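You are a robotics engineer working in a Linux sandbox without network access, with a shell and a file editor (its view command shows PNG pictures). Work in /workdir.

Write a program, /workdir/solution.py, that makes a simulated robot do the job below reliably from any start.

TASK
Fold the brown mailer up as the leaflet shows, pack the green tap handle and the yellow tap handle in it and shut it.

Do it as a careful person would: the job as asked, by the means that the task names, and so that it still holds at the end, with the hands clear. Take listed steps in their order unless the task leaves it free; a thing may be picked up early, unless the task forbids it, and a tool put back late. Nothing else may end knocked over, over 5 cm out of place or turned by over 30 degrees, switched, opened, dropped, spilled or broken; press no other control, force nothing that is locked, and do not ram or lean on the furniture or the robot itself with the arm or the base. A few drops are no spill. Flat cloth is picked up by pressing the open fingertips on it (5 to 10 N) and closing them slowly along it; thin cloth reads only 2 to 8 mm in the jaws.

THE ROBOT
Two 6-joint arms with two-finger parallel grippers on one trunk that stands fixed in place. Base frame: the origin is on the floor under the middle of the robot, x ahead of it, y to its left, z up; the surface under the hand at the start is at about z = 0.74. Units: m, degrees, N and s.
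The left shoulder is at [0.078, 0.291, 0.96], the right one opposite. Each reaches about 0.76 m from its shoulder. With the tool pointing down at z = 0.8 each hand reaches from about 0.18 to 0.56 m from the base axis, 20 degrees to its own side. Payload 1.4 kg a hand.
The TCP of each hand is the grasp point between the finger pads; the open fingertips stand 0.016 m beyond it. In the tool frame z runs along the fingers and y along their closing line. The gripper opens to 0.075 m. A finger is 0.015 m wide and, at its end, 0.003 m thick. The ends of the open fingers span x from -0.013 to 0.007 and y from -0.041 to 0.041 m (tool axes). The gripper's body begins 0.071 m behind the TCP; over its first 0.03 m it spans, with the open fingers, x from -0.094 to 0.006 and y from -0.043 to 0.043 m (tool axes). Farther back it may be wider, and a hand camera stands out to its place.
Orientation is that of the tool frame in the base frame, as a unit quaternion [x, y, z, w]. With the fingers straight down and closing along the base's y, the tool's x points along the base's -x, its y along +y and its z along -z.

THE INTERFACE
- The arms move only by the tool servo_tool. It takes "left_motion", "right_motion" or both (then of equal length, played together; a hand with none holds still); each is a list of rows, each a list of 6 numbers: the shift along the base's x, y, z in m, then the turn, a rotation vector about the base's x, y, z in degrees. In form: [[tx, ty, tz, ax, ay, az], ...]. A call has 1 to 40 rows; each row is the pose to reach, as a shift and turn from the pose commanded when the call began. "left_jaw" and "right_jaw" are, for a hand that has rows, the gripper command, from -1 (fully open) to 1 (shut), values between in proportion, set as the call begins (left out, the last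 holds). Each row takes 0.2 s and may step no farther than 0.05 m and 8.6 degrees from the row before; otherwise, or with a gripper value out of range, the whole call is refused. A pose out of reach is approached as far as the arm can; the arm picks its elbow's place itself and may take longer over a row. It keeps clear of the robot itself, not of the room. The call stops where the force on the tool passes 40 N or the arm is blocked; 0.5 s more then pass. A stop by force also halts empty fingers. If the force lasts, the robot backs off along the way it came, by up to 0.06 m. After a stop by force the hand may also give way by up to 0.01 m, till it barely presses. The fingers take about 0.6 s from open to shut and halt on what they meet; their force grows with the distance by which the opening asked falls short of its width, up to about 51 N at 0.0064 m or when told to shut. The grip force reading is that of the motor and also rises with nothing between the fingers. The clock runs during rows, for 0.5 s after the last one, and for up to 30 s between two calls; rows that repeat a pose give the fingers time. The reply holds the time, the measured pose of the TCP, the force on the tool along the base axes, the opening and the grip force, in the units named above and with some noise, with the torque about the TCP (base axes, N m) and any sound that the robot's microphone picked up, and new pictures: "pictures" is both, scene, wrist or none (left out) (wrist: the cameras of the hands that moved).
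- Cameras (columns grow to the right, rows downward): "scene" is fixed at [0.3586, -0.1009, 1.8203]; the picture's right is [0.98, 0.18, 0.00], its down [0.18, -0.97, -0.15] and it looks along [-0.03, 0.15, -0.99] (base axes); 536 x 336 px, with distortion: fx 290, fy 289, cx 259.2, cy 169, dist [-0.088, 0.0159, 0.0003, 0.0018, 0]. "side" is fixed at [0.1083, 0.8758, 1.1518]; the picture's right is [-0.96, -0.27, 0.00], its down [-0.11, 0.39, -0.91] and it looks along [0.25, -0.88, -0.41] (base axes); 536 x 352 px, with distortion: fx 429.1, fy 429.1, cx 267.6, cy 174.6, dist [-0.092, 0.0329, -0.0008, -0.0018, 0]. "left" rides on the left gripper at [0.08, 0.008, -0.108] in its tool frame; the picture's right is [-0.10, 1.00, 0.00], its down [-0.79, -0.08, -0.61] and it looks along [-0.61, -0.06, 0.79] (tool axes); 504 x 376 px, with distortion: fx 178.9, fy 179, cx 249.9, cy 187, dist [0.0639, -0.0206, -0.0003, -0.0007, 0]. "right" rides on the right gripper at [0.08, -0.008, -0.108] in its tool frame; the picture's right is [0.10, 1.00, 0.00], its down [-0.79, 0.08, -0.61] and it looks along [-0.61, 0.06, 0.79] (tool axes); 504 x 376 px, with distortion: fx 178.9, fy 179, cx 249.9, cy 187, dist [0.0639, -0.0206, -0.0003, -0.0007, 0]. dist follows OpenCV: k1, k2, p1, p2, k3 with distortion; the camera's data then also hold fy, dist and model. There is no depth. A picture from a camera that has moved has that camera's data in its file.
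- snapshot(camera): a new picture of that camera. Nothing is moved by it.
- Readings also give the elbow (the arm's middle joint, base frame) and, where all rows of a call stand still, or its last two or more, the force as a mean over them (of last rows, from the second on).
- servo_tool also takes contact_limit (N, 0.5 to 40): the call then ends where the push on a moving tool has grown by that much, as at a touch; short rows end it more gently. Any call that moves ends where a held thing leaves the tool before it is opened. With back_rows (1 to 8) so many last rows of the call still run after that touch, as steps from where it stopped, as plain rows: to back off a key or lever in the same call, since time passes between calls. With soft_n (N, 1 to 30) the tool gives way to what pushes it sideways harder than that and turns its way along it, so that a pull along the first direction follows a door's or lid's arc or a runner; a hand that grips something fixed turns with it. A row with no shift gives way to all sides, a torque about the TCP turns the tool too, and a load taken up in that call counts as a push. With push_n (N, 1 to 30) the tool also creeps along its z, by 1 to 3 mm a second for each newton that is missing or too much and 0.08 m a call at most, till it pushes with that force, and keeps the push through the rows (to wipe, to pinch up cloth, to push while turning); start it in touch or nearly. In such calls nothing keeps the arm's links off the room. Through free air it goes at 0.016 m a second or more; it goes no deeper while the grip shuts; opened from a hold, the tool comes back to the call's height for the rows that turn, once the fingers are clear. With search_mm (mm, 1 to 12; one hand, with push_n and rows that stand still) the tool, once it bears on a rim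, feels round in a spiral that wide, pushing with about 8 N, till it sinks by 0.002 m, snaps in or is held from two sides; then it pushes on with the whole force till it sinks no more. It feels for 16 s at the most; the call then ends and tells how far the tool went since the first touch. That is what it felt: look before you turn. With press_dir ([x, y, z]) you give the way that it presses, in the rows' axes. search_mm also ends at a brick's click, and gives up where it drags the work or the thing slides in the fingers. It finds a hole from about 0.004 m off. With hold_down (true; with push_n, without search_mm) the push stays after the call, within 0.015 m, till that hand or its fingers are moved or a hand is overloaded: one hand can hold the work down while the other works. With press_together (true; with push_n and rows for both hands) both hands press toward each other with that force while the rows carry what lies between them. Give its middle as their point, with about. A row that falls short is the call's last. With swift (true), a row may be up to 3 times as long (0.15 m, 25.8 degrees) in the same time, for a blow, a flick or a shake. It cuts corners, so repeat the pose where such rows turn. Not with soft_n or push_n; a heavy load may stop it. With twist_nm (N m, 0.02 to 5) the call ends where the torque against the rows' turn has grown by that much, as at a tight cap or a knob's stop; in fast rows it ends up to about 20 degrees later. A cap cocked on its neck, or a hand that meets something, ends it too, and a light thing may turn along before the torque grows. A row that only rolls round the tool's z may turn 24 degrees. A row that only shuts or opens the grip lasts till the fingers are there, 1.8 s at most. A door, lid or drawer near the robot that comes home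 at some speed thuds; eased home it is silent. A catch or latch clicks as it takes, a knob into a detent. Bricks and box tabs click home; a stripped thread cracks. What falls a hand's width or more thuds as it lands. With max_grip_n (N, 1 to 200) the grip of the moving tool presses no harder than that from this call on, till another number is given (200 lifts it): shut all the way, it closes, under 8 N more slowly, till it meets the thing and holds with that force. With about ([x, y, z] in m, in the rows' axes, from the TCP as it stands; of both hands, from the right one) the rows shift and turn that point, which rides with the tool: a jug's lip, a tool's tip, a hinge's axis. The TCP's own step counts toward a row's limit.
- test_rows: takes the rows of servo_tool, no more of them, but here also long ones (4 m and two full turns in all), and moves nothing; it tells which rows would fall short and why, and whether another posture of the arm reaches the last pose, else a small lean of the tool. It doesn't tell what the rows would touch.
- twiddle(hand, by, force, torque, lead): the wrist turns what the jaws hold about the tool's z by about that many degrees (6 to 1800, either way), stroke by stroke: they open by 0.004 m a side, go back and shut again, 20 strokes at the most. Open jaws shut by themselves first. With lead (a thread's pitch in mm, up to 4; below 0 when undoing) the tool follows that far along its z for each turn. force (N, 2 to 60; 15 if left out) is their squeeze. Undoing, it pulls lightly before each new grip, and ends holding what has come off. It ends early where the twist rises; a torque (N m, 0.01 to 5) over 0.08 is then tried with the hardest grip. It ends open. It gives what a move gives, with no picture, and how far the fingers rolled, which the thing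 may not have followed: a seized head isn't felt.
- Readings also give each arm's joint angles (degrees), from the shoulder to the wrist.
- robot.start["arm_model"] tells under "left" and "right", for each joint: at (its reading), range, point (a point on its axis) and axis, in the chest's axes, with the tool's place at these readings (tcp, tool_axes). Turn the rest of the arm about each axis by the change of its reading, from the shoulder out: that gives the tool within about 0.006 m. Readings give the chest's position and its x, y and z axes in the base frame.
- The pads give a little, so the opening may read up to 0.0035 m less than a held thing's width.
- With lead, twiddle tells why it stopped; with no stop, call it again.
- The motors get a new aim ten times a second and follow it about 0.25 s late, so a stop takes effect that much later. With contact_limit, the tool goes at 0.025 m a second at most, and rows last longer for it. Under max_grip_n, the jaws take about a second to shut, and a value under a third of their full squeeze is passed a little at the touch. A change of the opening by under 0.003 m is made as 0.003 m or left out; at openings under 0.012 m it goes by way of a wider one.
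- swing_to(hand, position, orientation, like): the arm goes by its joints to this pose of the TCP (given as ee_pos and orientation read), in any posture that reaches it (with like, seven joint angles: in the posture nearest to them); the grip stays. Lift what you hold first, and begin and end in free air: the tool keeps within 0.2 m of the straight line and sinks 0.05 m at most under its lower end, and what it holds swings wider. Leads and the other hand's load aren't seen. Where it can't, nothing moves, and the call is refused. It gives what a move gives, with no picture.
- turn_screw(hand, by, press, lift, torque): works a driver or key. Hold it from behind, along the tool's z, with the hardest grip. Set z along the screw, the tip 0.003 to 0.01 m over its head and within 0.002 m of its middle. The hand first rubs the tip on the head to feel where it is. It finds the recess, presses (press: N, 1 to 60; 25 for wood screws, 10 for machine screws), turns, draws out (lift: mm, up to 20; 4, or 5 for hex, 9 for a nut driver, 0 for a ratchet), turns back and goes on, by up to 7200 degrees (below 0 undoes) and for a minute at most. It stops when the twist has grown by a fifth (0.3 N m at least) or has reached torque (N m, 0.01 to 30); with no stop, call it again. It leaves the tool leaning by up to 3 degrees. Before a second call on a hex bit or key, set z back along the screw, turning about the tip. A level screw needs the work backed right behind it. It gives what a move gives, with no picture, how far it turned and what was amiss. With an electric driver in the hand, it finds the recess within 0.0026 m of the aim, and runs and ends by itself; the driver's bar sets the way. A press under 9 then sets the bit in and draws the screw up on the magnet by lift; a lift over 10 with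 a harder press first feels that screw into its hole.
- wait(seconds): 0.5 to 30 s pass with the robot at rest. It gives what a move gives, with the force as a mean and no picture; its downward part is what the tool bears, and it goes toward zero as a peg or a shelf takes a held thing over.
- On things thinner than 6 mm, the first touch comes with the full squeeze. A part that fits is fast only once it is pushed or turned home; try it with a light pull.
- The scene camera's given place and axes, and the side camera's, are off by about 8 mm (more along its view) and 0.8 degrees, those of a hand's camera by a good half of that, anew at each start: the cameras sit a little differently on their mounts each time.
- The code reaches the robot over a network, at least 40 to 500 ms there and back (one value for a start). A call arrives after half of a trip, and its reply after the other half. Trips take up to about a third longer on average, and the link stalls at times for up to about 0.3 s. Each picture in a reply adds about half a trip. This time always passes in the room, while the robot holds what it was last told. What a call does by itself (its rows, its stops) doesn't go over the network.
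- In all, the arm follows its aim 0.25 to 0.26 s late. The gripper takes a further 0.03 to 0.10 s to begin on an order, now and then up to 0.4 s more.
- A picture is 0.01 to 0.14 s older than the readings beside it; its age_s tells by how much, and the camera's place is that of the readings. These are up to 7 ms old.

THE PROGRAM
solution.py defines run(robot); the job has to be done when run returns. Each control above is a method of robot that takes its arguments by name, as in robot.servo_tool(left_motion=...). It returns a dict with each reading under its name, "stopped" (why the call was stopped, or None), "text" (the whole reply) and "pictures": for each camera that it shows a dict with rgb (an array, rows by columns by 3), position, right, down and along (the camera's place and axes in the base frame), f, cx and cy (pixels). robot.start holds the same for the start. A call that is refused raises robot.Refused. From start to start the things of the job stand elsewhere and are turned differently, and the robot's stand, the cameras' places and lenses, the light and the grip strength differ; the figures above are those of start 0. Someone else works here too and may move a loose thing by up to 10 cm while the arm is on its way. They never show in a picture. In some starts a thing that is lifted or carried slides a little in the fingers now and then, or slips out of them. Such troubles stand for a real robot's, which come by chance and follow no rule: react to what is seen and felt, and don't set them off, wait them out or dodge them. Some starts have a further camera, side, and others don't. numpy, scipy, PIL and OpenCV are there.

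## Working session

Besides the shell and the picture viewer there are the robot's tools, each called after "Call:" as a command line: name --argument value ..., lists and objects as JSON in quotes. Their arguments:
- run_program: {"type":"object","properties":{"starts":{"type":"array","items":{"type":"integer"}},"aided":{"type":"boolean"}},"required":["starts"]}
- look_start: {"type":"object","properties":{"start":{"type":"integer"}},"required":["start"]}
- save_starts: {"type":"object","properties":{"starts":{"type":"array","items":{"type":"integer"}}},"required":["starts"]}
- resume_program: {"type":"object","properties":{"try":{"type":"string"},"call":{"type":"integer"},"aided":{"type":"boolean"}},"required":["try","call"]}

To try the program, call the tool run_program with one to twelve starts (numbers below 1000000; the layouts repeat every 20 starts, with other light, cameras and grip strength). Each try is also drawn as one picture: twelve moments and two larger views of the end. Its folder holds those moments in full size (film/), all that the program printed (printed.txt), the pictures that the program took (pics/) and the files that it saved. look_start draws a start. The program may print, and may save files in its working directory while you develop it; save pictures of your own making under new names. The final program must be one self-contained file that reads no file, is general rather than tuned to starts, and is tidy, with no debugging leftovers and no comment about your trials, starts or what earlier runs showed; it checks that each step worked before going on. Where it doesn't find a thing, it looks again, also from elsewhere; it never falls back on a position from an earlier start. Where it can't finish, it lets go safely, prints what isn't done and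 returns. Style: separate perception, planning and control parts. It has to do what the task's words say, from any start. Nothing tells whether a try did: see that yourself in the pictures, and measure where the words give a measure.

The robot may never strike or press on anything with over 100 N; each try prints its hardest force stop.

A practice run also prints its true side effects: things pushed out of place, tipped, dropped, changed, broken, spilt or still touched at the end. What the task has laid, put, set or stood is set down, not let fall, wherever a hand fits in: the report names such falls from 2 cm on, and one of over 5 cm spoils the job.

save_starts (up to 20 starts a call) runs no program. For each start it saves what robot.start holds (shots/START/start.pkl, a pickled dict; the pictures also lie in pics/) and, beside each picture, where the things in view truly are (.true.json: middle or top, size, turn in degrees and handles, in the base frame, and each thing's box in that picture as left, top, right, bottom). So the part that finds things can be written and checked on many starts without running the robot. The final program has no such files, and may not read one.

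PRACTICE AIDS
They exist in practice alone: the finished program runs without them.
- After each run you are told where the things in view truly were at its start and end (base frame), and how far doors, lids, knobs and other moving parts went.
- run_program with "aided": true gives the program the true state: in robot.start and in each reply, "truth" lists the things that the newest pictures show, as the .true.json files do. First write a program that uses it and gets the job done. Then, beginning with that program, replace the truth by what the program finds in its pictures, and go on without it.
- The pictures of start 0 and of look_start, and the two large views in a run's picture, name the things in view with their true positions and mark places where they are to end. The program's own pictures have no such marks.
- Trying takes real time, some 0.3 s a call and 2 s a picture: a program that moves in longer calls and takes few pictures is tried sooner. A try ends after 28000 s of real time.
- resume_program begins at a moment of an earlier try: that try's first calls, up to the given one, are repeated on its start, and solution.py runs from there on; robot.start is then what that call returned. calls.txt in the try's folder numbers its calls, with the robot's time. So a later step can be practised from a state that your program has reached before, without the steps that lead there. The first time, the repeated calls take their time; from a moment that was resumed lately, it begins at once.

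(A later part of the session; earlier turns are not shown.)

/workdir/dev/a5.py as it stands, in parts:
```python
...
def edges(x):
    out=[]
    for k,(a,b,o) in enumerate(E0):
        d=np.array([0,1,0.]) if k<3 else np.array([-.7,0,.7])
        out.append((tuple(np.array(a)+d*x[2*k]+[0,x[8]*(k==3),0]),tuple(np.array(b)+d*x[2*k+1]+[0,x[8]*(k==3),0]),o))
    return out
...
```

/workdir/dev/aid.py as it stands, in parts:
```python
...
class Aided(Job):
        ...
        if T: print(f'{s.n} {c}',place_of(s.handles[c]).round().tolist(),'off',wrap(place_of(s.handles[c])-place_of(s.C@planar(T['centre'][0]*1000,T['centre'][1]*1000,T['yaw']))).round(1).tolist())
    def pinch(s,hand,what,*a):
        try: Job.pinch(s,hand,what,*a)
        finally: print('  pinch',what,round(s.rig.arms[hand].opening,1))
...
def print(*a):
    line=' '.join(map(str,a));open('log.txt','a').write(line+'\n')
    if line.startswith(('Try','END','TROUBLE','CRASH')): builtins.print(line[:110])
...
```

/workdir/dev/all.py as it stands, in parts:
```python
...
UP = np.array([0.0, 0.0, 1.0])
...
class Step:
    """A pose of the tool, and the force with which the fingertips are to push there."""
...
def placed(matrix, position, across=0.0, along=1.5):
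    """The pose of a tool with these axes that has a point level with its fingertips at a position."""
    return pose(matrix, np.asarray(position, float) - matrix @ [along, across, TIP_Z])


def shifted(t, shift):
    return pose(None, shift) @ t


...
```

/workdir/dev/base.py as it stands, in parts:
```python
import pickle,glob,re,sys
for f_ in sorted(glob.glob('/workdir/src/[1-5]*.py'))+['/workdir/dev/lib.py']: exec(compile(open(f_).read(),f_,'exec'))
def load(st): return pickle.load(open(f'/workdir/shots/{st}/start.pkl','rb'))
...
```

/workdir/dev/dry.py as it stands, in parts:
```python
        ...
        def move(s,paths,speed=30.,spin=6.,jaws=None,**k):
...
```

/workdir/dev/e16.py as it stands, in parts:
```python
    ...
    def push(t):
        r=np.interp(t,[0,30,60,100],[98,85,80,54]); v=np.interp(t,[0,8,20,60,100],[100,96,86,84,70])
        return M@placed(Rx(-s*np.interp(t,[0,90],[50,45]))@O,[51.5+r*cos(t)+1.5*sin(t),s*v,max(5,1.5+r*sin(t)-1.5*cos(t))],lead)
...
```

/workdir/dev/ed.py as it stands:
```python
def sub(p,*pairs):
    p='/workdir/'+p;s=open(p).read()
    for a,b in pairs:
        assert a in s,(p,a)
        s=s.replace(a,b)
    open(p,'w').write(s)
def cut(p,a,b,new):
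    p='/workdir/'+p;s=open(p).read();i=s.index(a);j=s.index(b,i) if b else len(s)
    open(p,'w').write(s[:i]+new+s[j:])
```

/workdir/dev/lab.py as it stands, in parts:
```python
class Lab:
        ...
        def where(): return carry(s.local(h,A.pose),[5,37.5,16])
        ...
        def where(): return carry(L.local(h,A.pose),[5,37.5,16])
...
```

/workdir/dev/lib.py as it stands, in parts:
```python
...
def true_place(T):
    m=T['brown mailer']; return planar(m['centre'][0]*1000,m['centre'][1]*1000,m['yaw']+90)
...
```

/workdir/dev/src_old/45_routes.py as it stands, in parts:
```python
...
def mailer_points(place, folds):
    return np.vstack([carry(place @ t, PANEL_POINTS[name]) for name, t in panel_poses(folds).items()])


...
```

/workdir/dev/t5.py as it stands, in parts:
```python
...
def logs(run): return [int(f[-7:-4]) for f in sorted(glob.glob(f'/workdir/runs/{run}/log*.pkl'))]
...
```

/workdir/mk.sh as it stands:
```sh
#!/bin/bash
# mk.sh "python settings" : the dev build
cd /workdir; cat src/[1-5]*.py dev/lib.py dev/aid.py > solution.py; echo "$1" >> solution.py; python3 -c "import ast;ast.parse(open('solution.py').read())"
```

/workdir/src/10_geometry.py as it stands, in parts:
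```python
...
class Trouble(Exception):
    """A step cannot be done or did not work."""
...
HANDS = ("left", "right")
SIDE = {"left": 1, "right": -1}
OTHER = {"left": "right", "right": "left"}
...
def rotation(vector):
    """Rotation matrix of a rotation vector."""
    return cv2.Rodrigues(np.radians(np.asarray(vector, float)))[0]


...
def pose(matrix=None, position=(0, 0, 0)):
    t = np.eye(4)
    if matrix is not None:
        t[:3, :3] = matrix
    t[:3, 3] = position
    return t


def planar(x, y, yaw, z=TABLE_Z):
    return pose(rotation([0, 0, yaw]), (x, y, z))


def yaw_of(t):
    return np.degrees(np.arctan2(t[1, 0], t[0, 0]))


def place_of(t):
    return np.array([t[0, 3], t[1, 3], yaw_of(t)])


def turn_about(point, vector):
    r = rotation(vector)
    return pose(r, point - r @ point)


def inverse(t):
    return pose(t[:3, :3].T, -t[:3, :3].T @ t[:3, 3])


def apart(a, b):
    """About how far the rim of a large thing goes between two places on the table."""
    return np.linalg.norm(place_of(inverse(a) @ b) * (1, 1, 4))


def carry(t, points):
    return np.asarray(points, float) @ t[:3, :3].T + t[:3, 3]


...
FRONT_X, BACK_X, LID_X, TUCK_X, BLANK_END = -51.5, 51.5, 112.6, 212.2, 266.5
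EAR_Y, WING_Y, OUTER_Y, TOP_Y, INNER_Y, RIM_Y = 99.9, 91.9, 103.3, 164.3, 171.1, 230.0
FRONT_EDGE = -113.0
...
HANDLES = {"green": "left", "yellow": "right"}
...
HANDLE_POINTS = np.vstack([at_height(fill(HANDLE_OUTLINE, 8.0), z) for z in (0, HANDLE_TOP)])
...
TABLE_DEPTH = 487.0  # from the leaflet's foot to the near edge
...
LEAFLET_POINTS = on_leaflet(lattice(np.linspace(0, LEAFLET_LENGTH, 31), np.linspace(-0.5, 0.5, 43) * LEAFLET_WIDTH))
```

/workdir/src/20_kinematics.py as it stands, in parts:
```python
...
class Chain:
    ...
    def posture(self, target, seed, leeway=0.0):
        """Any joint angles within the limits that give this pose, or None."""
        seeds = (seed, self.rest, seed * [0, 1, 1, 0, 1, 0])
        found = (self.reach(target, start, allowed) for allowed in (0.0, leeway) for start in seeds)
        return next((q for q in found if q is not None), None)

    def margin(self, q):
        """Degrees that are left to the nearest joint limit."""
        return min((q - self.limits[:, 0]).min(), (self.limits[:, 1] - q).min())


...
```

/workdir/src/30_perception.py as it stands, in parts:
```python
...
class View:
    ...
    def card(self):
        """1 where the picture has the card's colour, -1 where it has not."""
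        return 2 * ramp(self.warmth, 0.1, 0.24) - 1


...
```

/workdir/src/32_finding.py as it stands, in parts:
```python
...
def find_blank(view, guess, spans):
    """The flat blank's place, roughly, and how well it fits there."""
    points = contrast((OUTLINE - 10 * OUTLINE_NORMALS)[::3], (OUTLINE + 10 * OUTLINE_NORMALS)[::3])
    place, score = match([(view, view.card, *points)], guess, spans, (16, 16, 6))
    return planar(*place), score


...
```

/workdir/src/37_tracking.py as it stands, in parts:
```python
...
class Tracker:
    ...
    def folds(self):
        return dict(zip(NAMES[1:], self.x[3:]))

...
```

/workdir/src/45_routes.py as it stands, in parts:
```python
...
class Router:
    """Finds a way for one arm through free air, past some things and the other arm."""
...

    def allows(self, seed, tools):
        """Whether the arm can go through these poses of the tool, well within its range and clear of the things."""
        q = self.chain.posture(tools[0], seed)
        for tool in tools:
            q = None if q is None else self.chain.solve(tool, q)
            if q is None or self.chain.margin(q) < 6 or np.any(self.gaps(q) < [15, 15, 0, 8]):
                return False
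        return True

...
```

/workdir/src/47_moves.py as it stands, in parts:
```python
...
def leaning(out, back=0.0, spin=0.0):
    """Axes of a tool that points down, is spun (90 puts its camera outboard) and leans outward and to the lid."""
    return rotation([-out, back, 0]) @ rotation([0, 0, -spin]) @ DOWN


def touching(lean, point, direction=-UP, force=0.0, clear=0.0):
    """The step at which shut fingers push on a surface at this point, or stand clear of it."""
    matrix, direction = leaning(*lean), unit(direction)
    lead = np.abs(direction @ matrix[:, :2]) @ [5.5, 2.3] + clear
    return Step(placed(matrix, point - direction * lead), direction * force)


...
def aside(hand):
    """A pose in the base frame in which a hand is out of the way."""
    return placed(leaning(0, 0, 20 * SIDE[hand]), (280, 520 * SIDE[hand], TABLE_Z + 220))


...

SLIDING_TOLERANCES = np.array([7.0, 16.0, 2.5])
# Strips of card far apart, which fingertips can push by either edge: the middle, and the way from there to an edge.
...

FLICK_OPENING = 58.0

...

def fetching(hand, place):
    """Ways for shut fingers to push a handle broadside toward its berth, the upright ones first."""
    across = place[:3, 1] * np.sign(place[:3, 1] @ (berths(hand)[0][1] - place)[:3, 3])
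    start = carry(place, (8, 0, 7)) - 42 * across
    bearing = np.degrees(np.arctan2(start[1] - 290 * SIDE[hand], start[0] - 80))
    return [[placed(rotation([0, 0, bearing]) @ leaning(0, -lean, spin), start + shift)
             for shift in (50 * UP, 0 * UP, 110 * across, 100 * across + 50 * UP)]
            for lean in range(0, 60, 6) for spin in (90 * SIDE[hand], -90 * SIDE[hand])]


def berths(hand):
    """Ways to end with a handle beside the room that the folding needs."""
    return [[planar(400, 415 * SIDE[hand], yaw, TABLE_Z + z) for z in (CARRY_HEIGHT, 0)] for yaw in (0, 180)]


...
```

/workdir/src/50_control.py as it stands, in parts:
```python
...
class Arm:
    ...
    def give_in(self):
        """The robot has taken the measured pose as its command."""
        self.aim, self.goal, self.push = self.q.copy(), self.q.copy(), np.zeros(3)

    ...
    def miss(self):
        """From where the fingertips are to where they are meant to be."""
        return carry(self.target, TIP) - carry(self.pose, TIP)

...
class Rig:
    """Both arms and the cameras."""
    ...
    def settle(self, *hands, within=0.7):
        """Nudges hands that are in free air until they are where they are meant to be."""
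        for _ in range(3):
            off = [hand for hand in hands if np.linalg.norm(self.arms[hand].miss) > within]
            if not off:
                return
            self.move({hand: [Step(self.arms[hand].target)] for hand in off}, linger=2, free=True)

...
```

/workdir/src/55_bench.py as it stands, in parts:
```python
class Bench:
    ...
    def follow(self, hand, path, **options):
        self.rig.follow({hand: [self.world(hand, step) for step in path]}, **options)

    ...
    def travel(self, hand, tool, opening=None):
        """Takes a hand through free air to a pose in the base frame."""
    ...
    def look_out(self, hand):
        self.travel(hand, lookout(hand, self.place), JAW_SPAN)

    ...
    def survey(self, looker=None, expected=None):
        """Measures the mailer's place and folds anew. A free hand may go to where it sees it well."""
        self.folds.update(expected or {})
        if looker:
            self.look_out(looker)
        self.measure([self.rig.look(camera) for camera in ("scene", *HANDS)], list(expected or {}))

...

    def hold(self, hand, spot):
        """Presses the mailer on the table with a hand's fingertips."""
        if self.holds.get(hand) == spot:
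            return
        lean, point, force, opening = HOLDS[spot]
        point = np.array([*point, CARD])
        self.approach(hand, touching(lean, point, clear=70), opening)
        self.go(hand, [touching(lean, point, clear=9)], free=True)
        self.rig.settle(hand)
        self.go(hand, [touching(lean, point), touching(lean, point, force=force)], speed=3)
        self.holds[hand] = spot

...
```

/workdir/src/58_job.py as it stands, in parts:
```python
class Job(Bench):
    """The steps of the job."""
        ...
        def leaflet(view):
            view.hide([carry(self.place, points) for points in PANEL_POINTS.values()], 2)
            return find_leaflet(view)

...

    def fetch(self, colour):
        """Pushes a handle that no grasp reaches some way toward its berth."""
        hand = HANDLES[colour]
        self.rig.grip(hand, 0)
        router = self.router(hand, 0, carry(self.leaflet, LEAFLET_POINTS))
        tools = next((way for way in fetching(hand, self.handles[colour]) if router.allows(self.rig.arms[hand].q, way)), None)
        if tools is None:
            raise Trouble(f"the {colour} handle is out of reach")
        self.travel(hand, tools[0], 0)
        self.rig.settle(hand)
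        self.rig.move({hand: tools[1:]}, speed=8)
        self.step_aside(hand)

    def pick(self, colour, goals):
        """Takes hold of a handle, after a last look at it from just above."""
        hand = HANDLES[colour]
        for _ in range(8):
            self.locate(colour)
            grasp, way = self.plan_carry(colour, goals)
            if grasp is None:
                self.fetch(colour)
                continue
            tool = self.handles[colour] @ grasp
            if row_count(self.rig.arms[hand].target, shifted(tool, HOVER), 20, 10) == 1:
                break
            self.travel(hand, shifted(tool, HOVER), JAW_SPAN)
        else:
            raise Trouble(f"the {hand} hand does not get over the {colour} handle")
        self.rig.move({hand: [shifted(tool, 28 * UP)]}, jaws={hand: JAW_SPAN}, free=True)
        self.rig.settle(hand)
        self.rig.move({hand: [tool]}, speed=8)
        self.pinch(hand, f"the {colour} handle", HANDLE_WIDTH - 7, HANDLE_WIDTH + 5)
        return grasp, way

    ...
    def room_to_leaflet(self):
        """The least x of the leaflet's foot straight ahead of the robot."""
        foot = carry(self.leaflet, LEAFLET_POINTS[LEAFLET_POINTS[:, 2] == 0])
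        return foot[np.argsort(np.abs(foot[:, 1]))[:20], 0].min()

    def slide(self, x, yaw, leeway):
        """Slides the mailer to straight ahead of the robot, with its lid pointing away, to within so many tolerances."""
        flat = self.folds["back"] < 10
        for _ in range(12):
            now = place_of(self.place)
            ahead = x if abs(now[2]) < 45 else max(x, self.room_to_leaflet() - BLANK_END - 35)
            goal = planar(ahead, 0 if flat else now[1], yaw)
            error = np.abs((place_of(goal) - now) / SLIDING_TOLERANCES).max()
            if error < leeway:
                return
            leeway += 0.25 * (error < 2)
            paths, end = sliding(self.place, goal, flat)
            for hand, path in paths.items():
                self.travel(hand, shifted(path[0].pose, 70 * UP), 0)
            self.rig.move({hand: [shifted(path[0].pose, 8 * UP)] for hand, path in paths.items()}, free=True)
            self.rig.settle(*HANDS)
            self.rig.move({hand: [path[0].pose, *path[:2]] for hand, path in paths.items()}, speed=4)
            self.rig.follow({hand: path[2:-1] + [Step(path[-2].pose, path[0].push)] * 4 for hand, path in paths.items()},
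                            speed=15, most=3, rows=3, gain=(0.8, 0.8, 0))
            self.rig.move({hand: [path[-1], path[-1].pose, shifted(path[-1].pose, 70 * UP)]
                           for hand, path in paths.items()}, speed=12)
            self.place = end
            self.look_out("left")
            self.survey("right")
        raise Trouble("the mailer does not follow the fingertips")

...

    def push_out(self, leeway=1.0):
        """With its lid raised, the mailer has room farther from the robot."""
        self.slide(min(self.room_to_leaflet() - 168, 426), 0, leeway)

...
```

View /workdir/v/s.png

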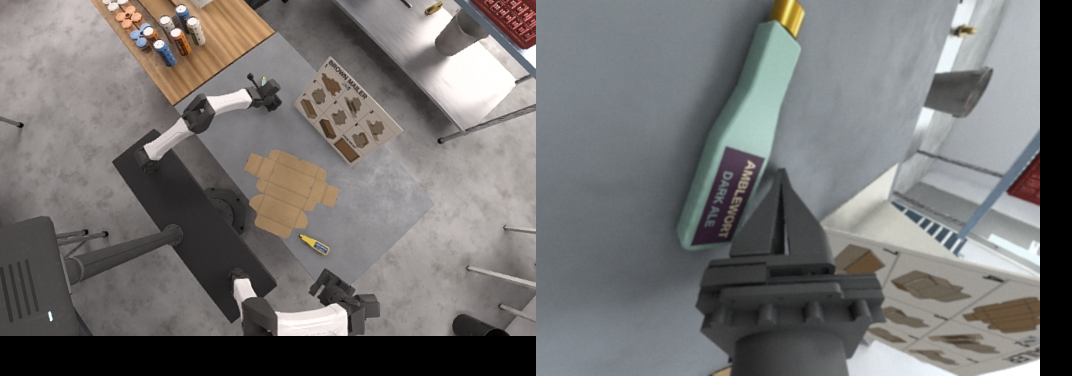

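```bash
cd /workdir; cat > /tmp/e.py <<'EOF'
import sys; sys.path.insert(0,'/workdir/dev')
from ed import *
cut('src/47_moves.py','SLIDING_TOLERANCES =','FLICK_OPENING =','''def poking(hand, points):
    """Ways for shut fingers to go along points on the table, the upright ones first."""
    x, y, _ = points.mean(axis=0) - (80, 290 * SIDE[hand], 0)
    return [[placed(rotation([0, 0, np.degrees(np.arctan2(y, x))]) @ leaning(0, -lean, spin), point) for point in points]
            for lean in range(0, 50, 7) for spin in (90 * SIDE[hand], -90 * SIDE[hand])]


BLANK_POINTS = mailer_points({})[::5] * [1, 1, 0]
BLANK_MIDDLE = np.array([55.0, 0, 0])
FRICTION_RADIUS = np.linalg.norm(BLANK_POINTS - BLANK_MIDDLE, axis=1).mean()
# Spots on straight edges of the flat blank, and the ways into the card from there.
EDGE_SPOTS = np.array([[(x, y * s, 0), (u, v * s, 0)] for s in (1, -1) for x, y, u, v in (
    (235, 88.5, 0, -1), (172, 144, 0, -1), (28, RIM_Y, 0, -1), (-28, RIM_Y, 0, -1), (-77, 146, 0, -1),
    (47, 205, -1, 0), (-47, 205, 1, 0), (BLANK_END, 15, -1, 0), (BLANK_END, 55, -1, 0),
    (FRONT_EDGE, 30, 1, 0), (FRONT_EDGE, 90, 1, 0))], float)


def nudges(place, goal, fits):
    """Pushes on the flat blank's edge that keep it in places where it fits, the most useful ones first:
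    the points of the fingertip and where the blank ends. It turns about a point beyond its middle."""
    found = []
    for spot, inward in EDGE_SPOTS:
        lever = np.cross(spot - BLANK_MIDDLE, inward)[2]
        pivot = BLANK_MIDDLE + np.cross(UP, inward) * FRICTION_RADIUS ** 2 / lever
        stride = turn_about(pivot, np.degrees(15 * lever / (lever ** 2 + FRICTION_RADIUS ** 2)) * UP)
        end, points = place, [carry(place, spot - 22 * inward), carry(place, spot - 4 * inward)]
        while len(points) < 16 and fits(end @ stride):
            end = end @ stride
            points.append(carry(end, spot - 4 * inward))
            found.append((np.array(points + [carry(end, spot - 12 * inward)]), end))
    centre = pose(None, BLANK_MIDDLE)
    return sorted(found, key=lambda nudge: apart(nudge[1] @ centre, goal @ centre))


SLIDING_TOLERANCES = np.array([7.0, 16.0, 2.5])


def pushing_spots(motion, flat):
    """Two spots at the card's edge, each after the one beside it at which the fingertip comes down.
    In the notches beside the wings, the fingertips cage the flat blank; else they push on the side flaps."""
    if flat:
        return np.array([[(120, 135 * s, 0), (114, 113 * s, 0)] for s in (1, -1)])
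    speeds = np.array([carry(motion, (0, 205 * s, 0))[0] for s in (1, -1)])
    return np.array([[(x * way, 205 * s, 0) for x in (60.7, 49.7)]
                     for s, way in zip((1, -1), np.where(speeds + 0.4 * speeds[::-1] > 0, -1, 1))])


def sliding(place, goal, flat):
    """Steps in the base frame for both hands, which push the card to a goal by its edges.
    The first step and the last one are beside the card."""
    start, change = place_of(place), place_of(goal) - place_of(place)
    places = [planar(*(start + share * change))
              for share in np.linspace(0, 1, int((np.linalg.norm(change[:2]) + 2.5 * abs(change[2])) / 7) + 3)]
    paths = {}
    for (hand, side), (beside, spot) in zip(SIDE.items(), pushing_spots(inverse(places[0]) @ places[1], flat)):
        points = np.array([carry(place, beside), *(carry(t, spot) for t in places), carry(goal, beside)])
        back = -np.clip((points[:, 0].max() - 400) / 6, 0, 32)
        ways = np.diff(points, axis=0, prepend=points[:1])
        paths[hand] = [Step(touching(((14 if flat else 6) * side, back, 90 * side - yaw_of(t)), point).pose,
                            1.2 * way / max(np.linalg.norm(way), 1.5) - 2.5 * UP)
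                       for point, t, way in zip(points, (place, *places, goal), ways)]
    return paths


''')
cut('src/47_moves.py','def fetching(','def berths(','''def fetching(hand, place):
    """Points along which a fingertip pushes a handle broadside toward its berth."""
    across = place[:3, 1] * np.sign(place[:3, 1] @ (berths(hand)[0][1] - place)[:3, 3])
    return carry(place, (8, 0, 0)) + np.outer((-48, 68, 58), across)


''')
cut('src/58_job.py','    def fetch(self','    def pick(','')
sub('src/58_job.py',('''                self.fetch(colour)
                continue
''','''                if not self.poke(hand, fetching(hand, self.handles[colour]), 7 * UP, 0 * UP):
                    raise Trouble(f"the {colour} handle is out of reach")
                continue
'''))
cut('src/58_job.py','    def slide(self','    def push_out(','''    def slide(self, goal, leeway):
        """Slides the mailer to a place straight ahead of the robot, to within so many tolerances."""
        flat = self.folds["back"] < 10
        for _ in range(8):
            if not flat:
                goal[1, 3] = self.place[1, 3]
            error = np.abs((place_of(goal) - place_of(self.place)) / SLIDING_TOLERANCES).max()
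            if error < leeway:
                return
            leeway += 0.25 * (error < 2)
            paths = sliding(self.place, goal, flat)
            for hand, path in paths.items():
                self.travel(hand, shifted(path[0].pose, 70 * UP), 0)
            self.rig.move({hand: [shifted(path[0].pose, 8 * UP)] for hand, path in paths.items()}, free=True)
            self.rig.settle(*HANDS)
            self.rig.move({hand: [path[0].pose, *path[:2]] for hand, path in paths.items()}, speed=4)
            self.rig.follow({hand: path[2:-1] + [Step(path[-2].pose, path[0].push)] * 4 for hand, path in paths.items()},
                            speed=15, most=3, rows=3, gain=(0.8, 0.8, 0))
            self.rig.move({hand: [path[-1], path[-1].pose, shifted(path[-1].pose, 70 * UP)]
                           for hand, path in paths.items()}, speed=12)
            self.place = goal.copy()
            self.look_out("left")
            self.survey("right")
        raise Trouble("the mailer does not follow the fingertips")

    def blank_goal(self):
        """The blank is to lie short of the leaflet, clear of the trunk and, but for its very edge, on the table."""
        room = self.room_to_leaflet()
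        return planar(np.clip(room - BLANK_END - 14, 312, max(338, room - TABLE_DEPTH + 95)), 0, -2.5)

    def square_blank(self, leeway=1.0):
        self.slide(self.blank_goal(), leeway)

    def nudge_blank(self):
        """Pushes the flat blank toward its goal with one fingertip, which turns it too."""
        edge = self.room_to_leaflet() - TABLE_DEPTH
        things = cKDTree(np.vstack([carry(self.leaflet, LEAFLET_POINTS)]
                                   + [carry(place, HANDLE_POINTS) for place in self.handles.values()]))

        def room(place):
            points = carry(place, BLANK_POINTS)
            return np.array([things.query(points, distance_upper_bound=99)[0].min() - 25, points[:, 0].min() - edge + 45])

        least = np.minimum(room(self.place), 0)
        for points, end in nudges(self.place, self.blank_goal(), lambda place: np.all(room(place) >= least)):
            if points[:, 0].min() > edge + 20 and any(self.poke(hand, points, 0 * UP, -2.5 * UP) for hand in
                                                      sorted(HANDS, key=lambda hand: -SIDE[hand] * points[:, 1].mean())):
                self.place = self.search("the mailer", HANDS, lambda view: find_blank(view, place_of(end), (96, 96, 42)), 0.2)
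                return
        raise Trouble("no fingertip can push the mailer toward its place")

    def lay_blank_out(self):
        """Brings the blank before the robot, lid away. A calibration holds best near where the blank lay for it."""
        for count in range(24):
            if apart(self.place, self.blank_goal()) < (130 if count else 200):
                break
            self.nudge_blank()
        else:
            raise Trouble("the mailer does not come round")
        if apart(self.calibrated_at, self.place) > 200:
            self.calibrate()
        self.square_blank()

''')
sub('src/58_job.py',('self.slide(min(self.room_to_leaflet() - 168, 426), 0, leeway)','self.slide(planar(min(self.room_to_leaflet() - 168, 426), 0, 0), leeway)'))
sub('src/45_routes.py',('def allows(self, seed, tools):','def allows(self, seed, tools, margin=6.0):'),('self.chain.margin(q) < 6 or','self.chain.margin(q) < margin or'))
sub('src/55_bench.py',('''    def hold(self, hand, spot):''','''    def poke(self, hand, points, lift, push):
        """Feels for the table with shut fingers and goes along points on it, so much higher or with such a push.
        Tells whether the arm reaches them."""
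        arm = self.rig.arms[hand]
        self.step_aside(OTHER[hand])
        router = Router(arm.chain, SIDE[hand], 0, carry(self.leaflet, LEAFLET_POINTS), UP[None])
        tools = next((way for way in poking(hand, points) if router.allows(
            arm.q, [shifted(way[0], 50 * UP)] + [shifted(tool, 5 * UP) for tool in way], 18)), None)
        if tools is None:
            return False
        self.travel(hand, shifted(tools[0], 50 * UP), 0)
        self.rig.settle(hand)
        for height in range(24, -37, -4):
            self.rig.move({hand: [shifted(tools[0], height * UP)]}, speed=8)
            if arm.miss[2] < -7:
                break
        tools = [shifted(tool, (height - arm.miss[2]) * UP + lift) for tool in tools]
        self.rig.follow({hand: [Step(tool, push) for tool in tools]}, speed=10, most=2, rows=3, gain=(0.8, 0.8, 0))
        self.rig.move({hand: [tools[-1], shifted(tools[-1], 50 * UP)]}, speed=12)
        self.step_aside(hand)
        return True

    def hold(self, hand, spot):'''))
EOF
python3 /tmp/e.py; cat > dev/nud.py <<'EOF'
"""nudging planner against a friction model"""
import sys
from base import *
from scipy.optimize import minimize
S=load(10)
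class F: start=S
rng=np.random.default_rng(int(sys.argv[1]))
def simulate(place,pts,edge):
    spot=None
    for a,b in zip(pts[1:-2],pts[2:-1]):
        for k in range(3):
            p=a+(b-a)*k/3;u=(b-a)[:2]/3
            P=carry(place,BLANK_POINTS)[::6,:2];P=P[P[:,0]>edge];r=P-p[:2]
            w=minimize(lambda w:np.linalg.norm(u+w[0]/100*np.c_[-r[:,1],r[:,0]],axis=1).sum(),[0.]).x[0]/100
            place=pose(None,(*u,0))@turn_about(p,np.degrees(w*rng.uniform(.7,1.2))*UP)@place
    return place
class J(Job):
    def step_aside(s,*h): pass
    def search(s,*a): return s.true
    def poke(s,hand,points,lift,push):
        arm=s.rig.arms[hand];router=Router(arm.chain,SIDE[hand],0,carry(s.leaflet,LEAFLET_POINTS),UP[None])
        k=next((k for k,way in enumerate(poking(hand,points)) if router.allows(arm.q,[shifted(way[0],50*UP)]+[shifted(t,5*UP) for t in way],18)),None)
        if k is None: s.fails+=1;return False
        s.true=simulate(s.place,points,s.leaflet[0,3]-TABLE_DEPTH)
        gap=cKDTree(carry(s.leaflet,LEAFLET_POINTS)).query(carry(s.true,BLANK_POINTS))[0].min()
        s.logs.append(f"{hand[0]}{k//2*7}{place_of(s.true).round().astype(int).tolist()}g{gap:.0f}");return True
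    def calibrate(s): pass
    def square_blank(s): pass
for n in range(int(sys.argv[2])):
    job=J(Rig(F));leaf=781 if n==0 else rng.choice([600,615,710,780]);job.leaflet=planar(leaf,-54 if n==0 else rng.uniform(-150,150),0)
    job.handles={c:berths(h)[0][1] for c,h in HANDLES.items()}
    for h,a in job.rig.arms.items(): a.q=a.chain.posture(aside(h),a.q);a.give_in()
    while True:
        pl=planar(512,-140,208) if n==0 else planar(rng.uniform(leaf-400,leaf-150),rng.uniform(-150,150),rng.uniform(-180,180))
        P=carry(pl,BLANK_POINTS)
        if n==0 or(P[:,0].max()<leaf-20 and P[:,0].min()>leaf-487-30 and np.abs(P[:,1]).max()<380): break
    job.place=job.calibrated_at=pl;job.logs=[];job.fails=0;t=time.time()
    try: job.lay_blank_out();r='ok'
    except Trouble as e: r=str(e)
    print(leaf,place_of(pl).round(),r,len(job.logs),'fails',job.fails,f'{time.time()-t:.0f}s',' '.join(job.logs[:9]))
EOF
cd dev; python3 -c "
from base import *
print(FRICTION_RADIUS,BLANK_POINTS.mean(0),len(BLANK_POINTS))"; timeout 550 python3 nud.py 0 10
```

```text
137.13233606007165 [51.05  0.03  0.  ] 1112
781 [ 512. -140. -152.] ok 5 fails 10 8s r28[535, -63, -118]g22 r42[483, -40, -104]g64 r0[529, -34, -64]g29 r35[433, 52, -41]g101 l0[381, -46, -12]g126
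710 [477. 138. 153.] ok 5 fails 0 2s l21[504, 65, 123]g31 l35[407, 15, 114]g75 l0[407, -140, 87]g70 l7[449, -158, 47]g26 r14[360, 8, 8]g77
780 [497.  97.  65.] ok 2 fails 1 2s l42[417, 73, 27]g95 l14[429, 11, -6]g80
600 [ 254. -127.   18.] ok 0 fails 0 0s 
710 [400.  23.  10.] ok 0 fails 0 0s 
780 [536.  28. -57.] ok 1 fails 8 5s l21[443, -94, -16]g63
615 [253. -90. -24.] ok 0 fails 0 0s 
615 [342.  28.  80.] ok 2 fails 0 1s r21[267, -22, 44]g107 l0[290, -73, 7]g53
710 [ 442.  -11. -100.] ok 3 fails 0 1s r35[410, 45, -74]g69 r0[446, 66, -44]g23 l0[388, -39, -12]g48
710 [ 463. -146. -140.] ok 4 fails 0 1s r14[404, -92, -120]g133 r0[423, 88, -90]g54 r0[466, 103, -53]g20 l0[380, -26, -13]g56
```

```bash
cd /workdir; sed -i 's/distance_upper_bound=99)\[0\].min() - 25/distance_upper_bound=99)[0].min() - 32/' src/58_job.py; sed -i 's/while len(points) < 16 and/while len(points) < 14 and/; s/^BLANK_MIDDLE = .*/BLANK_MIDDLE = BLANK_POINTS.mean(axis=0)/' src/47_moves.py; cd dev; timeout 250 python3 nud.py 1 24 | cut -c1-200; cd ..; python3 - <<'EOF'
import sys; sys.path.insert(0,'/workdir/dev')
from ed import *
sub('dev/aid.py',('''    def pinch(s,hand''','''    def nudge_blank(s):
        Job.nudge_blank(s);T=s.rig.robot.T
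        print('  nudged',place_of(s.place).round(),place_of(s.C@true_place(T)).round() if 'brown mailer' in T else '')
    def poke(s,hand,points,*a):
        r=Job.poke(s,hand,points,*a)
        if r: print('  poked',hand,points[0].round(),points[-1].round())
        return r
    def pinch(s,hand'''))
EOF
./mk.sh "UNTIL=7;TRIES=2;TRACE=('poke',);PEEK=('scene',)"
```

```text
781 [ 512. -140. -152.] ok 5 fails 0 1s r21[537, -83, -126]g31 r42[489, -54, -112]g61 r0[481, 99, -84]g68 r14[526, 118, -52]g28 l7[448, 9, -17]g58
710 [545. -90. 176.] ok 5 fails 4 2s r7[471, -93, 145]g72 r0[410, -61, 116]g76 l0[431, -218, 92]g46 r0[429, -112, 63]g58 r0[329, -20, 29]g114
780 [429. -77.  -2.] ok 0 fails 0 0s 
615 [350. -86. 100.] ok 3 fails 6 1s r14[311, -148, 69]g74 l0[341, -167, 44]g33 r0[276, -48, 10]g65
710 [334. -37. -16.] ok 0 fails 0 0s 
615 [317.  -5. -10.] ok 0 fails 0 0s 
780 [415. -23.  13.] ok 0 fails 0 0s 
600 [325. -26.  67.] ok 2 fails 0 1s r7[257, -58, 36]g86 l0[270, -88, 8]g58
615 [430. 127. 157.] ok 5 fails 28 3s l7[346, 22, 123]g53 l14[333, -50, 91]g48 r14[318, -75, 77]g63 l0[355, -92, 51]g33 r0[281, 17, 15]g59
780 [479. -87. -27.] ok 0 fails 0 0s 
600 [ 393. -117.  161.] the mailer does not come round 24 fails 148 12s r14[315, -226, 126]g74 r0[318, -264, 111]g74 r0[301, -235, 102]g82 l0[305, -261, 98]g85 r0[302, -248, 97]g82 l0[300, -260, 94]g9
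780 [494. 146.  34.] ok 2 fails 0 1s l49[394, 125, 15]g114 l7[397, 71, -12]g109
615 [354.  81. -77.] ok 3 fails 14 4s l14[293, 123, -46]g83 l0[242, 51, -22]g100 r0[247, 66, -7]g98
780 [ 519.  -23. -107.] ok 3 fails 16 10s r49[500, 28, -83]g48 r7[528, 38, -57]g32 l14[440, -63, -23]g67
615 [ 336.  -16. -127.] ok 5 fails 84 9s r7[329, 57, -95]g53 l14[319, 80, -85]g63 l0[347, -72, -66]g42 l28[276, -36, -37]g84 r0[298, 17, -6]g46
615 [295. -98.  -2.] ok 0 fails 0 0s 
780 [526.  71. -59.] ok 1 fails 0 0s l14[432, -26, -25]g77
780 [431.  30.  28.] ok 0 fails 0 0s 
600 [328. -45.  84.] ok 3 fails 0 1s r14[273, -96, 54]g103 l0[304, -136, 22]g23 r0[287, -3, -6]g42
710 [520.  20. 147.] ok 4 fails 0 1s r7[418, 96, 113]g64 l0[419, -59, 86]g58 l0[463, -75, 54]g22 r0[379, 31, 20]g57
710 [ 419.  144. -127.] ok 4 fails 0 1s l21[419, 211, -102]g71 r0[463, 214, -69]g49 l7[357, 134, -34]g94 l0[317, 19, -2]g125
600 [ 244. -142.   20.] ok 0 fails 0 0s 
710 [ 498.  -92. -143.] ok 4 fails 0 1s r21[412, -20, -114]g69 r0[416, 134, -87]g63 l0[430, 10, -52]g53 l21[354, 24, -21]g82
710 [439. -50. 137.] ok 4 fails 2 2s l35[446, -125, 106]g33 r0[419, -14, 74]g59 l0[454, -31, 50]g28 r0[374, 81, 17]g61
```

Call:
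run_program --starts '[270,290]' --aided true

```text
start 270: the program ran to its end; ended at 1286 s after 665 calls; force stops 2, the hardest at 50 N; side effects: none; picture: runs/094_start270/film.png
truly, at the start (base frame, m): brown mailer middle [0.512, -0.14, 0.741], turned 118.0 degrees; green tap handle middle [0.699, 0.298, 0.749], turned -130.0 degrees; brown mailer inside top [0.508, -0.142, 0.743], turned 118.0 degrees; yellow tap handle middle [0.397, -0.43, 0.749], turned -70.0 degrees; brown mailer tuck flap middle [0.3, -0.251, 0.741], turned to -0.0 degrees (shut 90.0, open 0.0); brown mailer lid middle [0.368, -0.215, 0.741], turned to -0.0 degrees (shut 90.0, open 0.0); brown mailer right lid wing middle [0.315, -0.114, 0.741], turned to 0.0 degrees (shut 90.0, open 0.0); brown mailer back wall middle [0.439, -0.178, 0.741], turned to -0.0 degrees (shut 90.0, open 0.0); brown mailer left lid wing middle [0.421, -0.316, 0.741], turned to 0.0 degrees (shut 90.0, open 0.0); brown mailer right back ear middle [0.384, -0.069, 0.741], turned to 0.0 degrees (shut 90.0, open 0.0); brown mailer left back ear middle [0.497, -0.286, 0.741], turned to 0.0 degrees (shut 90.0, open 0.0); brown mailer right outer wall middle [0.45, -0.021, 0.741], turned to -0.0 degrees (shut 90.0, open 0.0); brown mailer left outer wall middle [0.574, -0.259, 0.741], turned to -0.0 degrees (shut 90.0, open 0.0); brown mailer right wall top middle [0.434, 0.009, 0.741], turned to -0.0 degrees (shut 90.0, open 0.0); brown mailer left wall top middle [0.59, -0.289, 0.741], turned to -0.0 degrees (shut 90.0, open 0.0); brown mailer right inner wall middle [0.419, 0.038, 0.741], turned to -0.0 degrees (shut 90.0, open 0.0)
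truly, at the end (base frame, m): brown mailer middle [0.395, -0.019, 0.741], turned -99.0 degrees; green tap handle middle [0.41, 0.402, 0.749], turned 179.0 degrees; brown mailer inside top [0.398, -0.02, 0.743], turned -99.0 degrees; yellow tap handle middle [0.397, -0.419, 0.749], turned -2.0 degrees; brown mailer right back ear middle [0.418, -0.124, 0.776], turned to 87.8 degrees (shut 90.0, open 0.0); brown mailer back wall middle [0.455, -0.028, 0.771], turned to 71.6 degrees (shut 90.0, open 0.0); brown mailer left inner wall middle [0.425, 0.18, 0.742], turned to 0.0 degrees (shut 90.0, open 0.0); brown mailer right outer wall middle [0.374, -0.151, 0.742], turned to 0.5 degrees (shut 90.0, open 0.0); brown mailer left back ear middle [0.479, 0.091, 0.767], turned to -17.9 degrees (shut 90.0, open 0.0); brown mailer left wall top middle [0.42, 0.147, 0.742], turned to -0.0 degrees (shut 90.0, open 0.0); brown mailer right lid wing middle [0.484, -0.146, 0.834], turned to 25.7 degrees (shut 90.0, open 0.0); brown mailer right front ear middle [0.3, -0.128, 0.756], turned to 0.0 degrees (shut 90.0, open 0.0); brown mailer front wall middle [0.317, -0.007, 0.756], turned to 29.1 degrees (shut 90.0, open 0.0); brown mailer left lid wing middle [0.524, 0.077, 0.826], turned to 0.1 degrees (shut 90.0, open 0.0); brown mailer lid middle [0.506, -0.036, 0.826], turned to -39.6 degrees (shut 90.0, open 0.0); brown mailer right wall top middle [0.369, -0.185, 0.742], turned to -0.1 degrees (shut 90.0, open 0.0)
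truly, parts that move: brown mailer tuck flap turns from 90 (shut) to 0 (open) degrees: -0 at the start, -5.9 to 0.7 on the way, 0.1 at the end; brown mailer lid turns from 90 (shut) to 0 (open) degrees: -0 at the start, -79.8 to 7.7 on the way, -39.6 at the end; brown mailer right lid wing turns from 90 (shut) to 0 (open) degrees: 0 at the start, -0.1 to 54.4 on the way, 25.7 at the end; brown mailer back wall turns from 90 (shut) to 0 (open) degrees: -0 at the start, -0 to 148.9 on the way, 71.6 at the end; brown mailer left lid wing turns from 90 (shut) to 0 (open) degrees: 0 at the start, 0 to 0.2 on the way, 0.1 at the end; brown mailer right back ear turns from 90 (shut) to 0 (open) degrees: 0 at the start, -36 to 163.1 on the way, 87.8 at the end; brown mailer left back ear turns from 90 (shut) to 0 (open) degrees: 0 at the start, -36 to 0.5 on the way, -17.9 at the end; brown mailer right outer wall turns from 90 (shut) to 0 (open) degrees: -0 at the start, -0 to 1.1 on the way, 0.5 at the end
Try 1 to fold its ears in: a move ended early: stopped in row 15 (left hand): the force on the tool passed its
Try 2 to fold its ears in: a move ended early: out of reach.
TROUBLE 5 fold its ears in

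start 290: the program ran to its end; ended at 1426 s after 702 calls; force stops 0; side effects: none; picture: runs/094_start290/film.png
truly, at the start (base frame, m): brown mailer middle [0.512, -0.14, 0.741], turned 118.0 degrees; green tap handle middle [0.699, 0.298, 0.749], turned -130.0 degrees; brown mailer inside top [0.508, -0.142, 0.743], turned 118.0 degrees; yellow tap handle middle [0.397, -0.43, 0.749], turned -70.0 degrees; brown mailer right lid wing middle [0.315, -0.114, 0.741], turned to 0.0 degrees (shut 90.0, open 0.0); brown mailer tuck flap middle [0.3, -0.251, 0.741], turned to -0.0 degrees (shut 90.0, open 0.0); brown mailer lid middle [0.368, -0.215, 0.741], turned to -0.0 degrees (shut 90.0, open 0.0); brown mailer right back ear middle [0.384, -0.069, 0.741], turned to 0.0 degrees (shut 90.0, open 0.0); brown mailer back wall middle [0.439, -0.178, 0.741], turned to -0.0 degrees (shut 90.0, open 0.0); brown mailer left lid wing middle [0.421, -0.316, 0.741], turned to 0.0 degrees (shut 90.0, open 0.0); brown mailer right outer wall middle [0.45, -0.021, 0.741], turned to -0.0 degrees (shut 90.0, open 0.0); brown mailer right wall top middle [0.434, 0.009, 0.741], turned to -0.0 degrees (shut 90.0, open 0.0); brown mailer left back ear middle [0.497, -0.286, 0.741], turned to 0.0 degrees (shut 90.0, open 0.0); brown mailer right inner wall middle [0.419, 0.038, 0.741], turned to -0.0 degrees (shut 90.0, open 0.0); brown mailer right front ear middle [0.527, 0.006, 0.741], turned to -0.0 degrees (shut 90.0, open 0.0); brown mailer left outer wall middle [0.574, -0.259, 0.741], turned to -0.0 degrees (shut 90.0, open 0.0)
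truly, at the end (base frame, m): brown mailer middle [0.436, -0.031, 0.741], turned -89.0 degrees; green tap handle middle [0.408, 0.401, 0.749], turned 179.0 degrees; brown mailer inside top [0.44, -0.031, 0.743], turned -89.0 degrees; yellow tap handle middle [0.399, -0.42, 0.749], turned 0.0 degrees; brown mailer left lid wing middle [0.543, 0.085, 0.829], turned to 0.1 degrees (shut 90.0, open 0.0); brown mailer right lid wing middle [0.542, -0.141, 0.837], turned to 26.7 degrees (shut 90.0, open 0.0); brown mailer left back ear middle [0.472, 0.069, 0.776], turned to 91.9 degrees (shut 90.0, open 0.0); brown mailer right back ear middle [0.477, -0.131, 0.776], turned to 88.2 degrees (shut 90.0, open 0.0); brown mailer right front ear middle [0.381, -0.155, 0.77], turned to -1.1 degrees (shut 90.0, open 0.0); brown mailer left front ear middle [0.376, 0.09, 0.77], turned to -1.1 degrees (shut 90.0, open 0.0); brown mailer right wall top middle [0.44, -0.199, 0.742], turned to -0.0 degrees (shut 90.0, open 0.0); brown mailer left wall top middle [0.433, 0.137, 0.742], turned to -0.1 degrees (shut 90.0, open 0.0); brown mailer right inner wall middle [0.441, -0.232, 0.742], turned to 0.0 degrees (shut 90.0, open 0.0); brown mailer left inner wall middle [0.432, 0.169, 0.742], turned to 0.1 degrees (shut 90.0, open 0.0); brown mailer right outer wall middle [0.439, -0.165, 0.742], turned to 0.1 degrees (shut 90.0, open 0.0); brown mailer left outer wall middle [0.433, 0.103, 0.742], turned to 0.0 degrees (shut 90.0, open 0.0)
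truly, parts that move: brown mailer right lid wing turns from 90 (shut) to 0 (open) degrees: 0 at the start, 0 to 56.5 on the way, 26.7 at the end; brown mailer tuck flap turns from 90 (shut) to 0 (open) degrees: -0 at the start, -6.1 to 1 on the way, 0.4 at the end; brown mailer lid turns from 90 (shut) to 0 (open) degrees: -0 at the start, -78.5 to 8 on the way, -38.1 at the end; brown mailer right back ear turns from 90 (shut) to 0 (open) degrees: 0 at the start, -38.5 to 163.7 on the way, 88.2 at the end; brown mailer back wall turns from 90 (shut) to 0 (open) degrees: -0 at the start, -0 to 149.6 on the way, 73.6 at the end; brown mailer left lid wing turns from 90 (shut) to 0 (open) degrees: 0 at the start, 0 to 0.1 on the way, 0.1 at the end; brown mailer right outer wall turns from 90 (shut) to 0 (open) degrees: -0 at the start, -0 to 1 on the way, 0.1 at the end; brown mailer right wall top turns from 90 (shut) to 0 (open) degrees: -0 at the start, -0.1 to -0 on the way, -0 at the end
END t 1423.7
```

```bash
cd /workdir; grep -v '^  c[0-9]' runs/094_start270/log.txt | cut -c1-220; echo; grep -v '^  c[0-9]' runs/094_start290/log.txt | cut -c1-220 | sed -n '/== 2/,$p'
```

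```text
== 0 find the things and calibrate the arms call 0 t 0
cal: place off [-0.09  8.15  0.62] leaflet [782.63 -49.36   2.4 ]
== 1 lay the handles aside call 50 t 108
2 green [691.0, 311.0, -130.0] off [-3.4, 2.9, -0.6]
  poked left [722. 274. 740.] [641. 342. 740.]
3 green [641.0, 352.0, -139.0] off [-2.1, 0.7, 1.6]
  poked left [666. 311. 740.] [596. 391. 740.]
4 green [576.0, 432.0, -144.0] off [-17.2, 15.4, 3.6]
5 green [586.0, 424.0, -148.0] off [-6.9, 6.7, -0.1]
6 green [587.0, 424.0, -148.0] off [-6.2, 6.7, -0.1]
  pinch the green handle 35.4
  regauge green 17.1 true [17.4 -8.6] o 35.4
  regauge green 17.1 true [20.  -7.3] o 35.4
  regauge green 17.1 true [20.4 -6.7] o 35.4
  regauge green 17.1 true [19.8 -7. ] o 35.4
7 green [399.0, 418.0, 179.0] off [-4.5, 8.7, -0.9]
8 yellow [395.0, -427.0, -69.0] off [-4.7, -4.0, 0.6]
9 yellow [398.0, -427.0, -68.0] off [-1.7, -3.6, 1.9]
  pinch the yellow handle 35.8
  regauge yellow 15.4 true [17.9 -1.6] o 35.8
  regauge yellow 15.9 true [15.7 -3. ] o 35.8
  regauge yellow 16.0 true [16.2 -3.5] o 35.8
  regauge yellow 16.7 true [15.5 -2.2] o 35.8
10 yellow [400.0, -416.0, 0.0] off [0.1, -4.2, 1.4]
== 2 square the blank up call 170 t 308
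  poked right [ 550. -345.  740.] [ 677. -229.  740.]
  nudged [ 530.  -82. -128.] [ 530.  -82. -128.]
  poked right [ 710. -123.  740.] [659. -43. 740.]
  nudged [ 485.  -53. -114.] [ 485.  -52. -114.]
  poked right [ 417. -339.  740.] [ 556. -175.  740.]
  nudged [483. 104. -91.] [484. 104. -91.]
  poked right [ 369. -130.  740.] [ 566. -137.  740.]
  nudged [514. 130. -64.] [515. 130. -64.]
  poked left [632. 272. 740.] [425. 216. 740.]
  nudged [419.  29. -29.] [420.  31. -29.]
cal: place off [-5.2  10.67  1.73] leaflet [781.16 -41.41   2.81]
12 slide c451 [377.4, -2.4, -9.1] d[-5, -2, -7] e[-1.5, 0.1, 0.1] fit149  | 
13 slide c467 [383.8, -3.1, -6.5] d[2, -3, -4] e[-1.1, 0.2, -0.2] fit156  | 
14 slide c483 [385.0, -5.5, -6.4] d[3, -6, -4] e[-1.0, -0.2, -0.2] fit156  | 
15 slide c499 [386.7, -6.4, -6.4] d[4, -6, -4] e[-1.3, 0.9, -0.1] fit157  | 
16 slide c515 [386.0, -6.8, -5.3] d[4, -7, -3] e[-1.1, 0.5, -0.0] fit156  | 
== 3 crease the front and back walls call 516 t 934
17 crease_walls c525 [384.6, -8.1, -5.4] d[-1, -1, 0] e[-1.4, -0.8, -0.2] fit140  | Rbe~-4/0 Ro~-4/0
18 crease_walls c538 [385.3, -8.0, -5.5] d[1, 0, 0] e[-0.7, -1.7, -0.2] fit144 Rw=25 | B~-5/-0 lid~5/0 Rbe~-4/0 Ro~-4/-0
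  pinch a wing 2.1
19 crease_walls c554 [386.6, -6.3, -5.3] d[1, 2, 0] e[-0.5, 1.0, 0.0] fit143 Rw=39 | 
20 crease_walls c568 [389.1, -6.0, -5.6] d[2, 0, 0] e[0.0, 1.2, -0.4] fit169  | 
21 crease_walls c577 [387.4, -6.9, -5.5] d[-2, -1, 0] e[-2.6, 0.3, -0.2] fit115 B=2 F=29 lid=-2 | 
22 crease_walls c585 [386.9, -7.9, -5.9] d[-1, -1, 0] e[-3.2, 0.3, 0.3] fit179 B=26 lid=0 Rw=26 | 
== 4 raise the back wall call 586 t 1103
23 raise_back_wall c608 [389.0, -9.1, -7.1] d[2, -1, -1] e[-1.1, 0.1, 0.2] fit269 lid=-40 Lbe=-18 Rbe=-18 | Lbe~-3/-18 Rbe~-2/-18
== 5 fold its ears in call 609 t 1170
24 fold_ears c618 [388.7, -7.8, -6.9] d[0, 1, 0] e[-1.4, 1.4, 0.4] fit187 B=82 | Lbe~-7/-18 Rbe~-7/-18
25 fold_ears c640 [388.1, -8.8, -7.0] d[-1, -1, 0] e[-2.0, 0.4, 0.3] fit212 B=72 Rbe=88 | Lbe~-9/-18
26 fold_ears c651 [388.6, -9.4, -7.4] d[1, -1, 0] e[-1.5, -0.2, -0.1] fit187  | Lbe~-13/-18
  STOP stopped in row 15 (left hand): the force on the tool passed its limit at 48 N (the readings are from
Try 1 to fold its ears in: a move ended early: stopped in row 15 (left hand): the force on the tool passed its limit at 48 N (the readings are from after the stop); the commanded pose is now the measured one.
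  at ['fold_back_ears:2245', 'fold_ears:2234', 'approach:1783', 'travel:1780', 'move:2541', 'move:1652', 'play:1693']
  state B=72 F=29 Lbe=-18 Rbe=88
  STOP stopped in row 3 (left hand): the arm was blocked; the commanded pose is now the measured one
  REACH ['left hand out of reach, approached as far as the arm can: row 1 (row 1: joint 4 at its end (1 is at the shoulder); short by 0.04 m and 7.0 degrees)']
Try 2 to fold its ears in: a move ended early: out of reach.
  at ['take_stock:1835', 'look_out:1818', 'travel:1780', 'move:2541', 'move:1652', 'play:1693']
  state B=72 F=29 Lbe=-18 Rbe=88
  STOP stopped in row 9 (left hand): the force on the tool passed its limit at 50 N (the readings are from 
TROUBLE 5 fold its ears in

== 2 square the blank up call 138 t 265
  poked right [ 548. -345.  740.] [ 677. -230.  740.]
  nudged [ 534.  -77. -125.] [ 535.  -77. -125.]
  poked right [ 716. -108.  740.] [660. -31. 740.]
  nudged [ 487.  -49. -112.] [ 488.  -49. -113.]
  poked right [ 431. -338.  740.] [ 563. -168.  740.]
  nudged [481. 103. -89.] [483. 104. -90.]
  poked right [ 375. -134.  740.] [ 573. -134.  740.]
  nudged [528. 114. -66.] [530. 115. -67.]
  poked left [650. 253. 740.] [442. 203. 740.]
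  nudged [428.  24. -31.] [429.  25. -32.]
cal: place off [-6.11 11.03  1.93] leaflet [779.72 -41.51   2.39]
10 slide c419 [379.2, -5.0, -10.6] d[-3, -5, -8] e[-0.8, 0.5, -0.5] fit149  | 
11 slide c435 [379.8, -11.1, -7.7] d[-2, -11, -5] e[-1.5, 1.4, -0.7] fit151  | 
12 slide c451 [387.0, -20.0, -6.5] d[5, -20, -4] e[-1.6, 1.3, -0.4] fit156  | 
13 slide c468 [389.2, -27.0, -4.7] d[7, -27, -2] e[-1.6, 0.1, -0.7] fit162  | 
14 slide c485 [385.1, -14.5, -3.8] d[3, -15, -1] e[-1.2, 0.8, -0.7] fit160  | 
== 3 crease the front and back walls call 486 t 910
15 crease_walls c496 [384.3, -15.8, -4.0] d[-1, -1, 0] e[-2.0, -0.5, -0.9] fit146  | Rbe~-4/0 Ro~-4/0
16 crease_walls c509 [385.0, -16.6, -4.0] d[1, -1, 0] e[-1.3, -1.3, -1.0] fit149 Rw=26 | B~-5/-0 lid~4/-0 Lo~-4/0 Rbe~-4/0 Ro~-4/-0
  pinch a wing 2.0
17 crease_walls c525 [387.2, -13.8, -4.1] d[2, 3, 0] e[-0.1, 1.4, 0.0] fit139 Rw=39 | 
18 crease_walls c539 [390.9, -14.2, -4.3] d[4, 0, 0] e[-1.4, -0.1, -0.2] fit157  | 
19 crease_walls c548 [390.8, -13.2, -4.5] d[0, 1, 0] e[-0.5, 0.9, -0.4] fit102 F=29 | 
20 crease_walls c556 [389.7, -15.1, -4.7] d[-1, -2, 0] e[-2.7, 1.0, -0.6] fit151 B=25 Rw=27 | 
== 4 raise the back wall call 557 t 1083
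21 raise_back_wall c579 [390.8, -16.7, -5.9] d[1, -2, -1] e[-1.6, 0.4, -0.8] fit249 lid=-39 Lbe=-19 Rbe=-19 | Lbe~-4/-19 Rbe~-1/-19
== 5 fold its ears in call 580 t 1151
22 fold_ears c589 [390.2, -15.8, -5.6] d[-1, 1, 0] e[-2.2, 1.3, -0.5] fit188 B=83 | Lbe~-10/-19 Rbe~-8/-19
23 fold_ears c611 [389.8, -16.2, -5.7] d[0, 0, 0] e[-2.6, 0.9, 0.4] fit211 B=74 Rbe=88 | 
24 fold_ears c622 [390.9, -17.4, -6.2] d[1, -1, 0] e[-2.5, -0.3, -0.1] fit172  | 
25 fold_ears c644 [391.0, -16.7, -6.2] d[0, 1, 0] e[-2.5, 0.3, -0.1] fit169 Lbe=92 | Rw~23/27
== 6 raise the front wall call 645 t 1296
26 slide c664 [424.9, -17.9, 0.4] d[-1, -1, 0] e[-1.6, 0.1, -0.5] fit295  | 
27 raise_front_wall c673 [424.0, -17.9, 0.6] d[-1, 0, 0] e[-2.5, 0.1, -0.3] fit175  | 
28 raise_front_wall c702 [429.7, -19.8, 2.8] d[6, -2, 2] e[-1.8, -0.0, -0.1] fit304  | 
END t 1423.7
```

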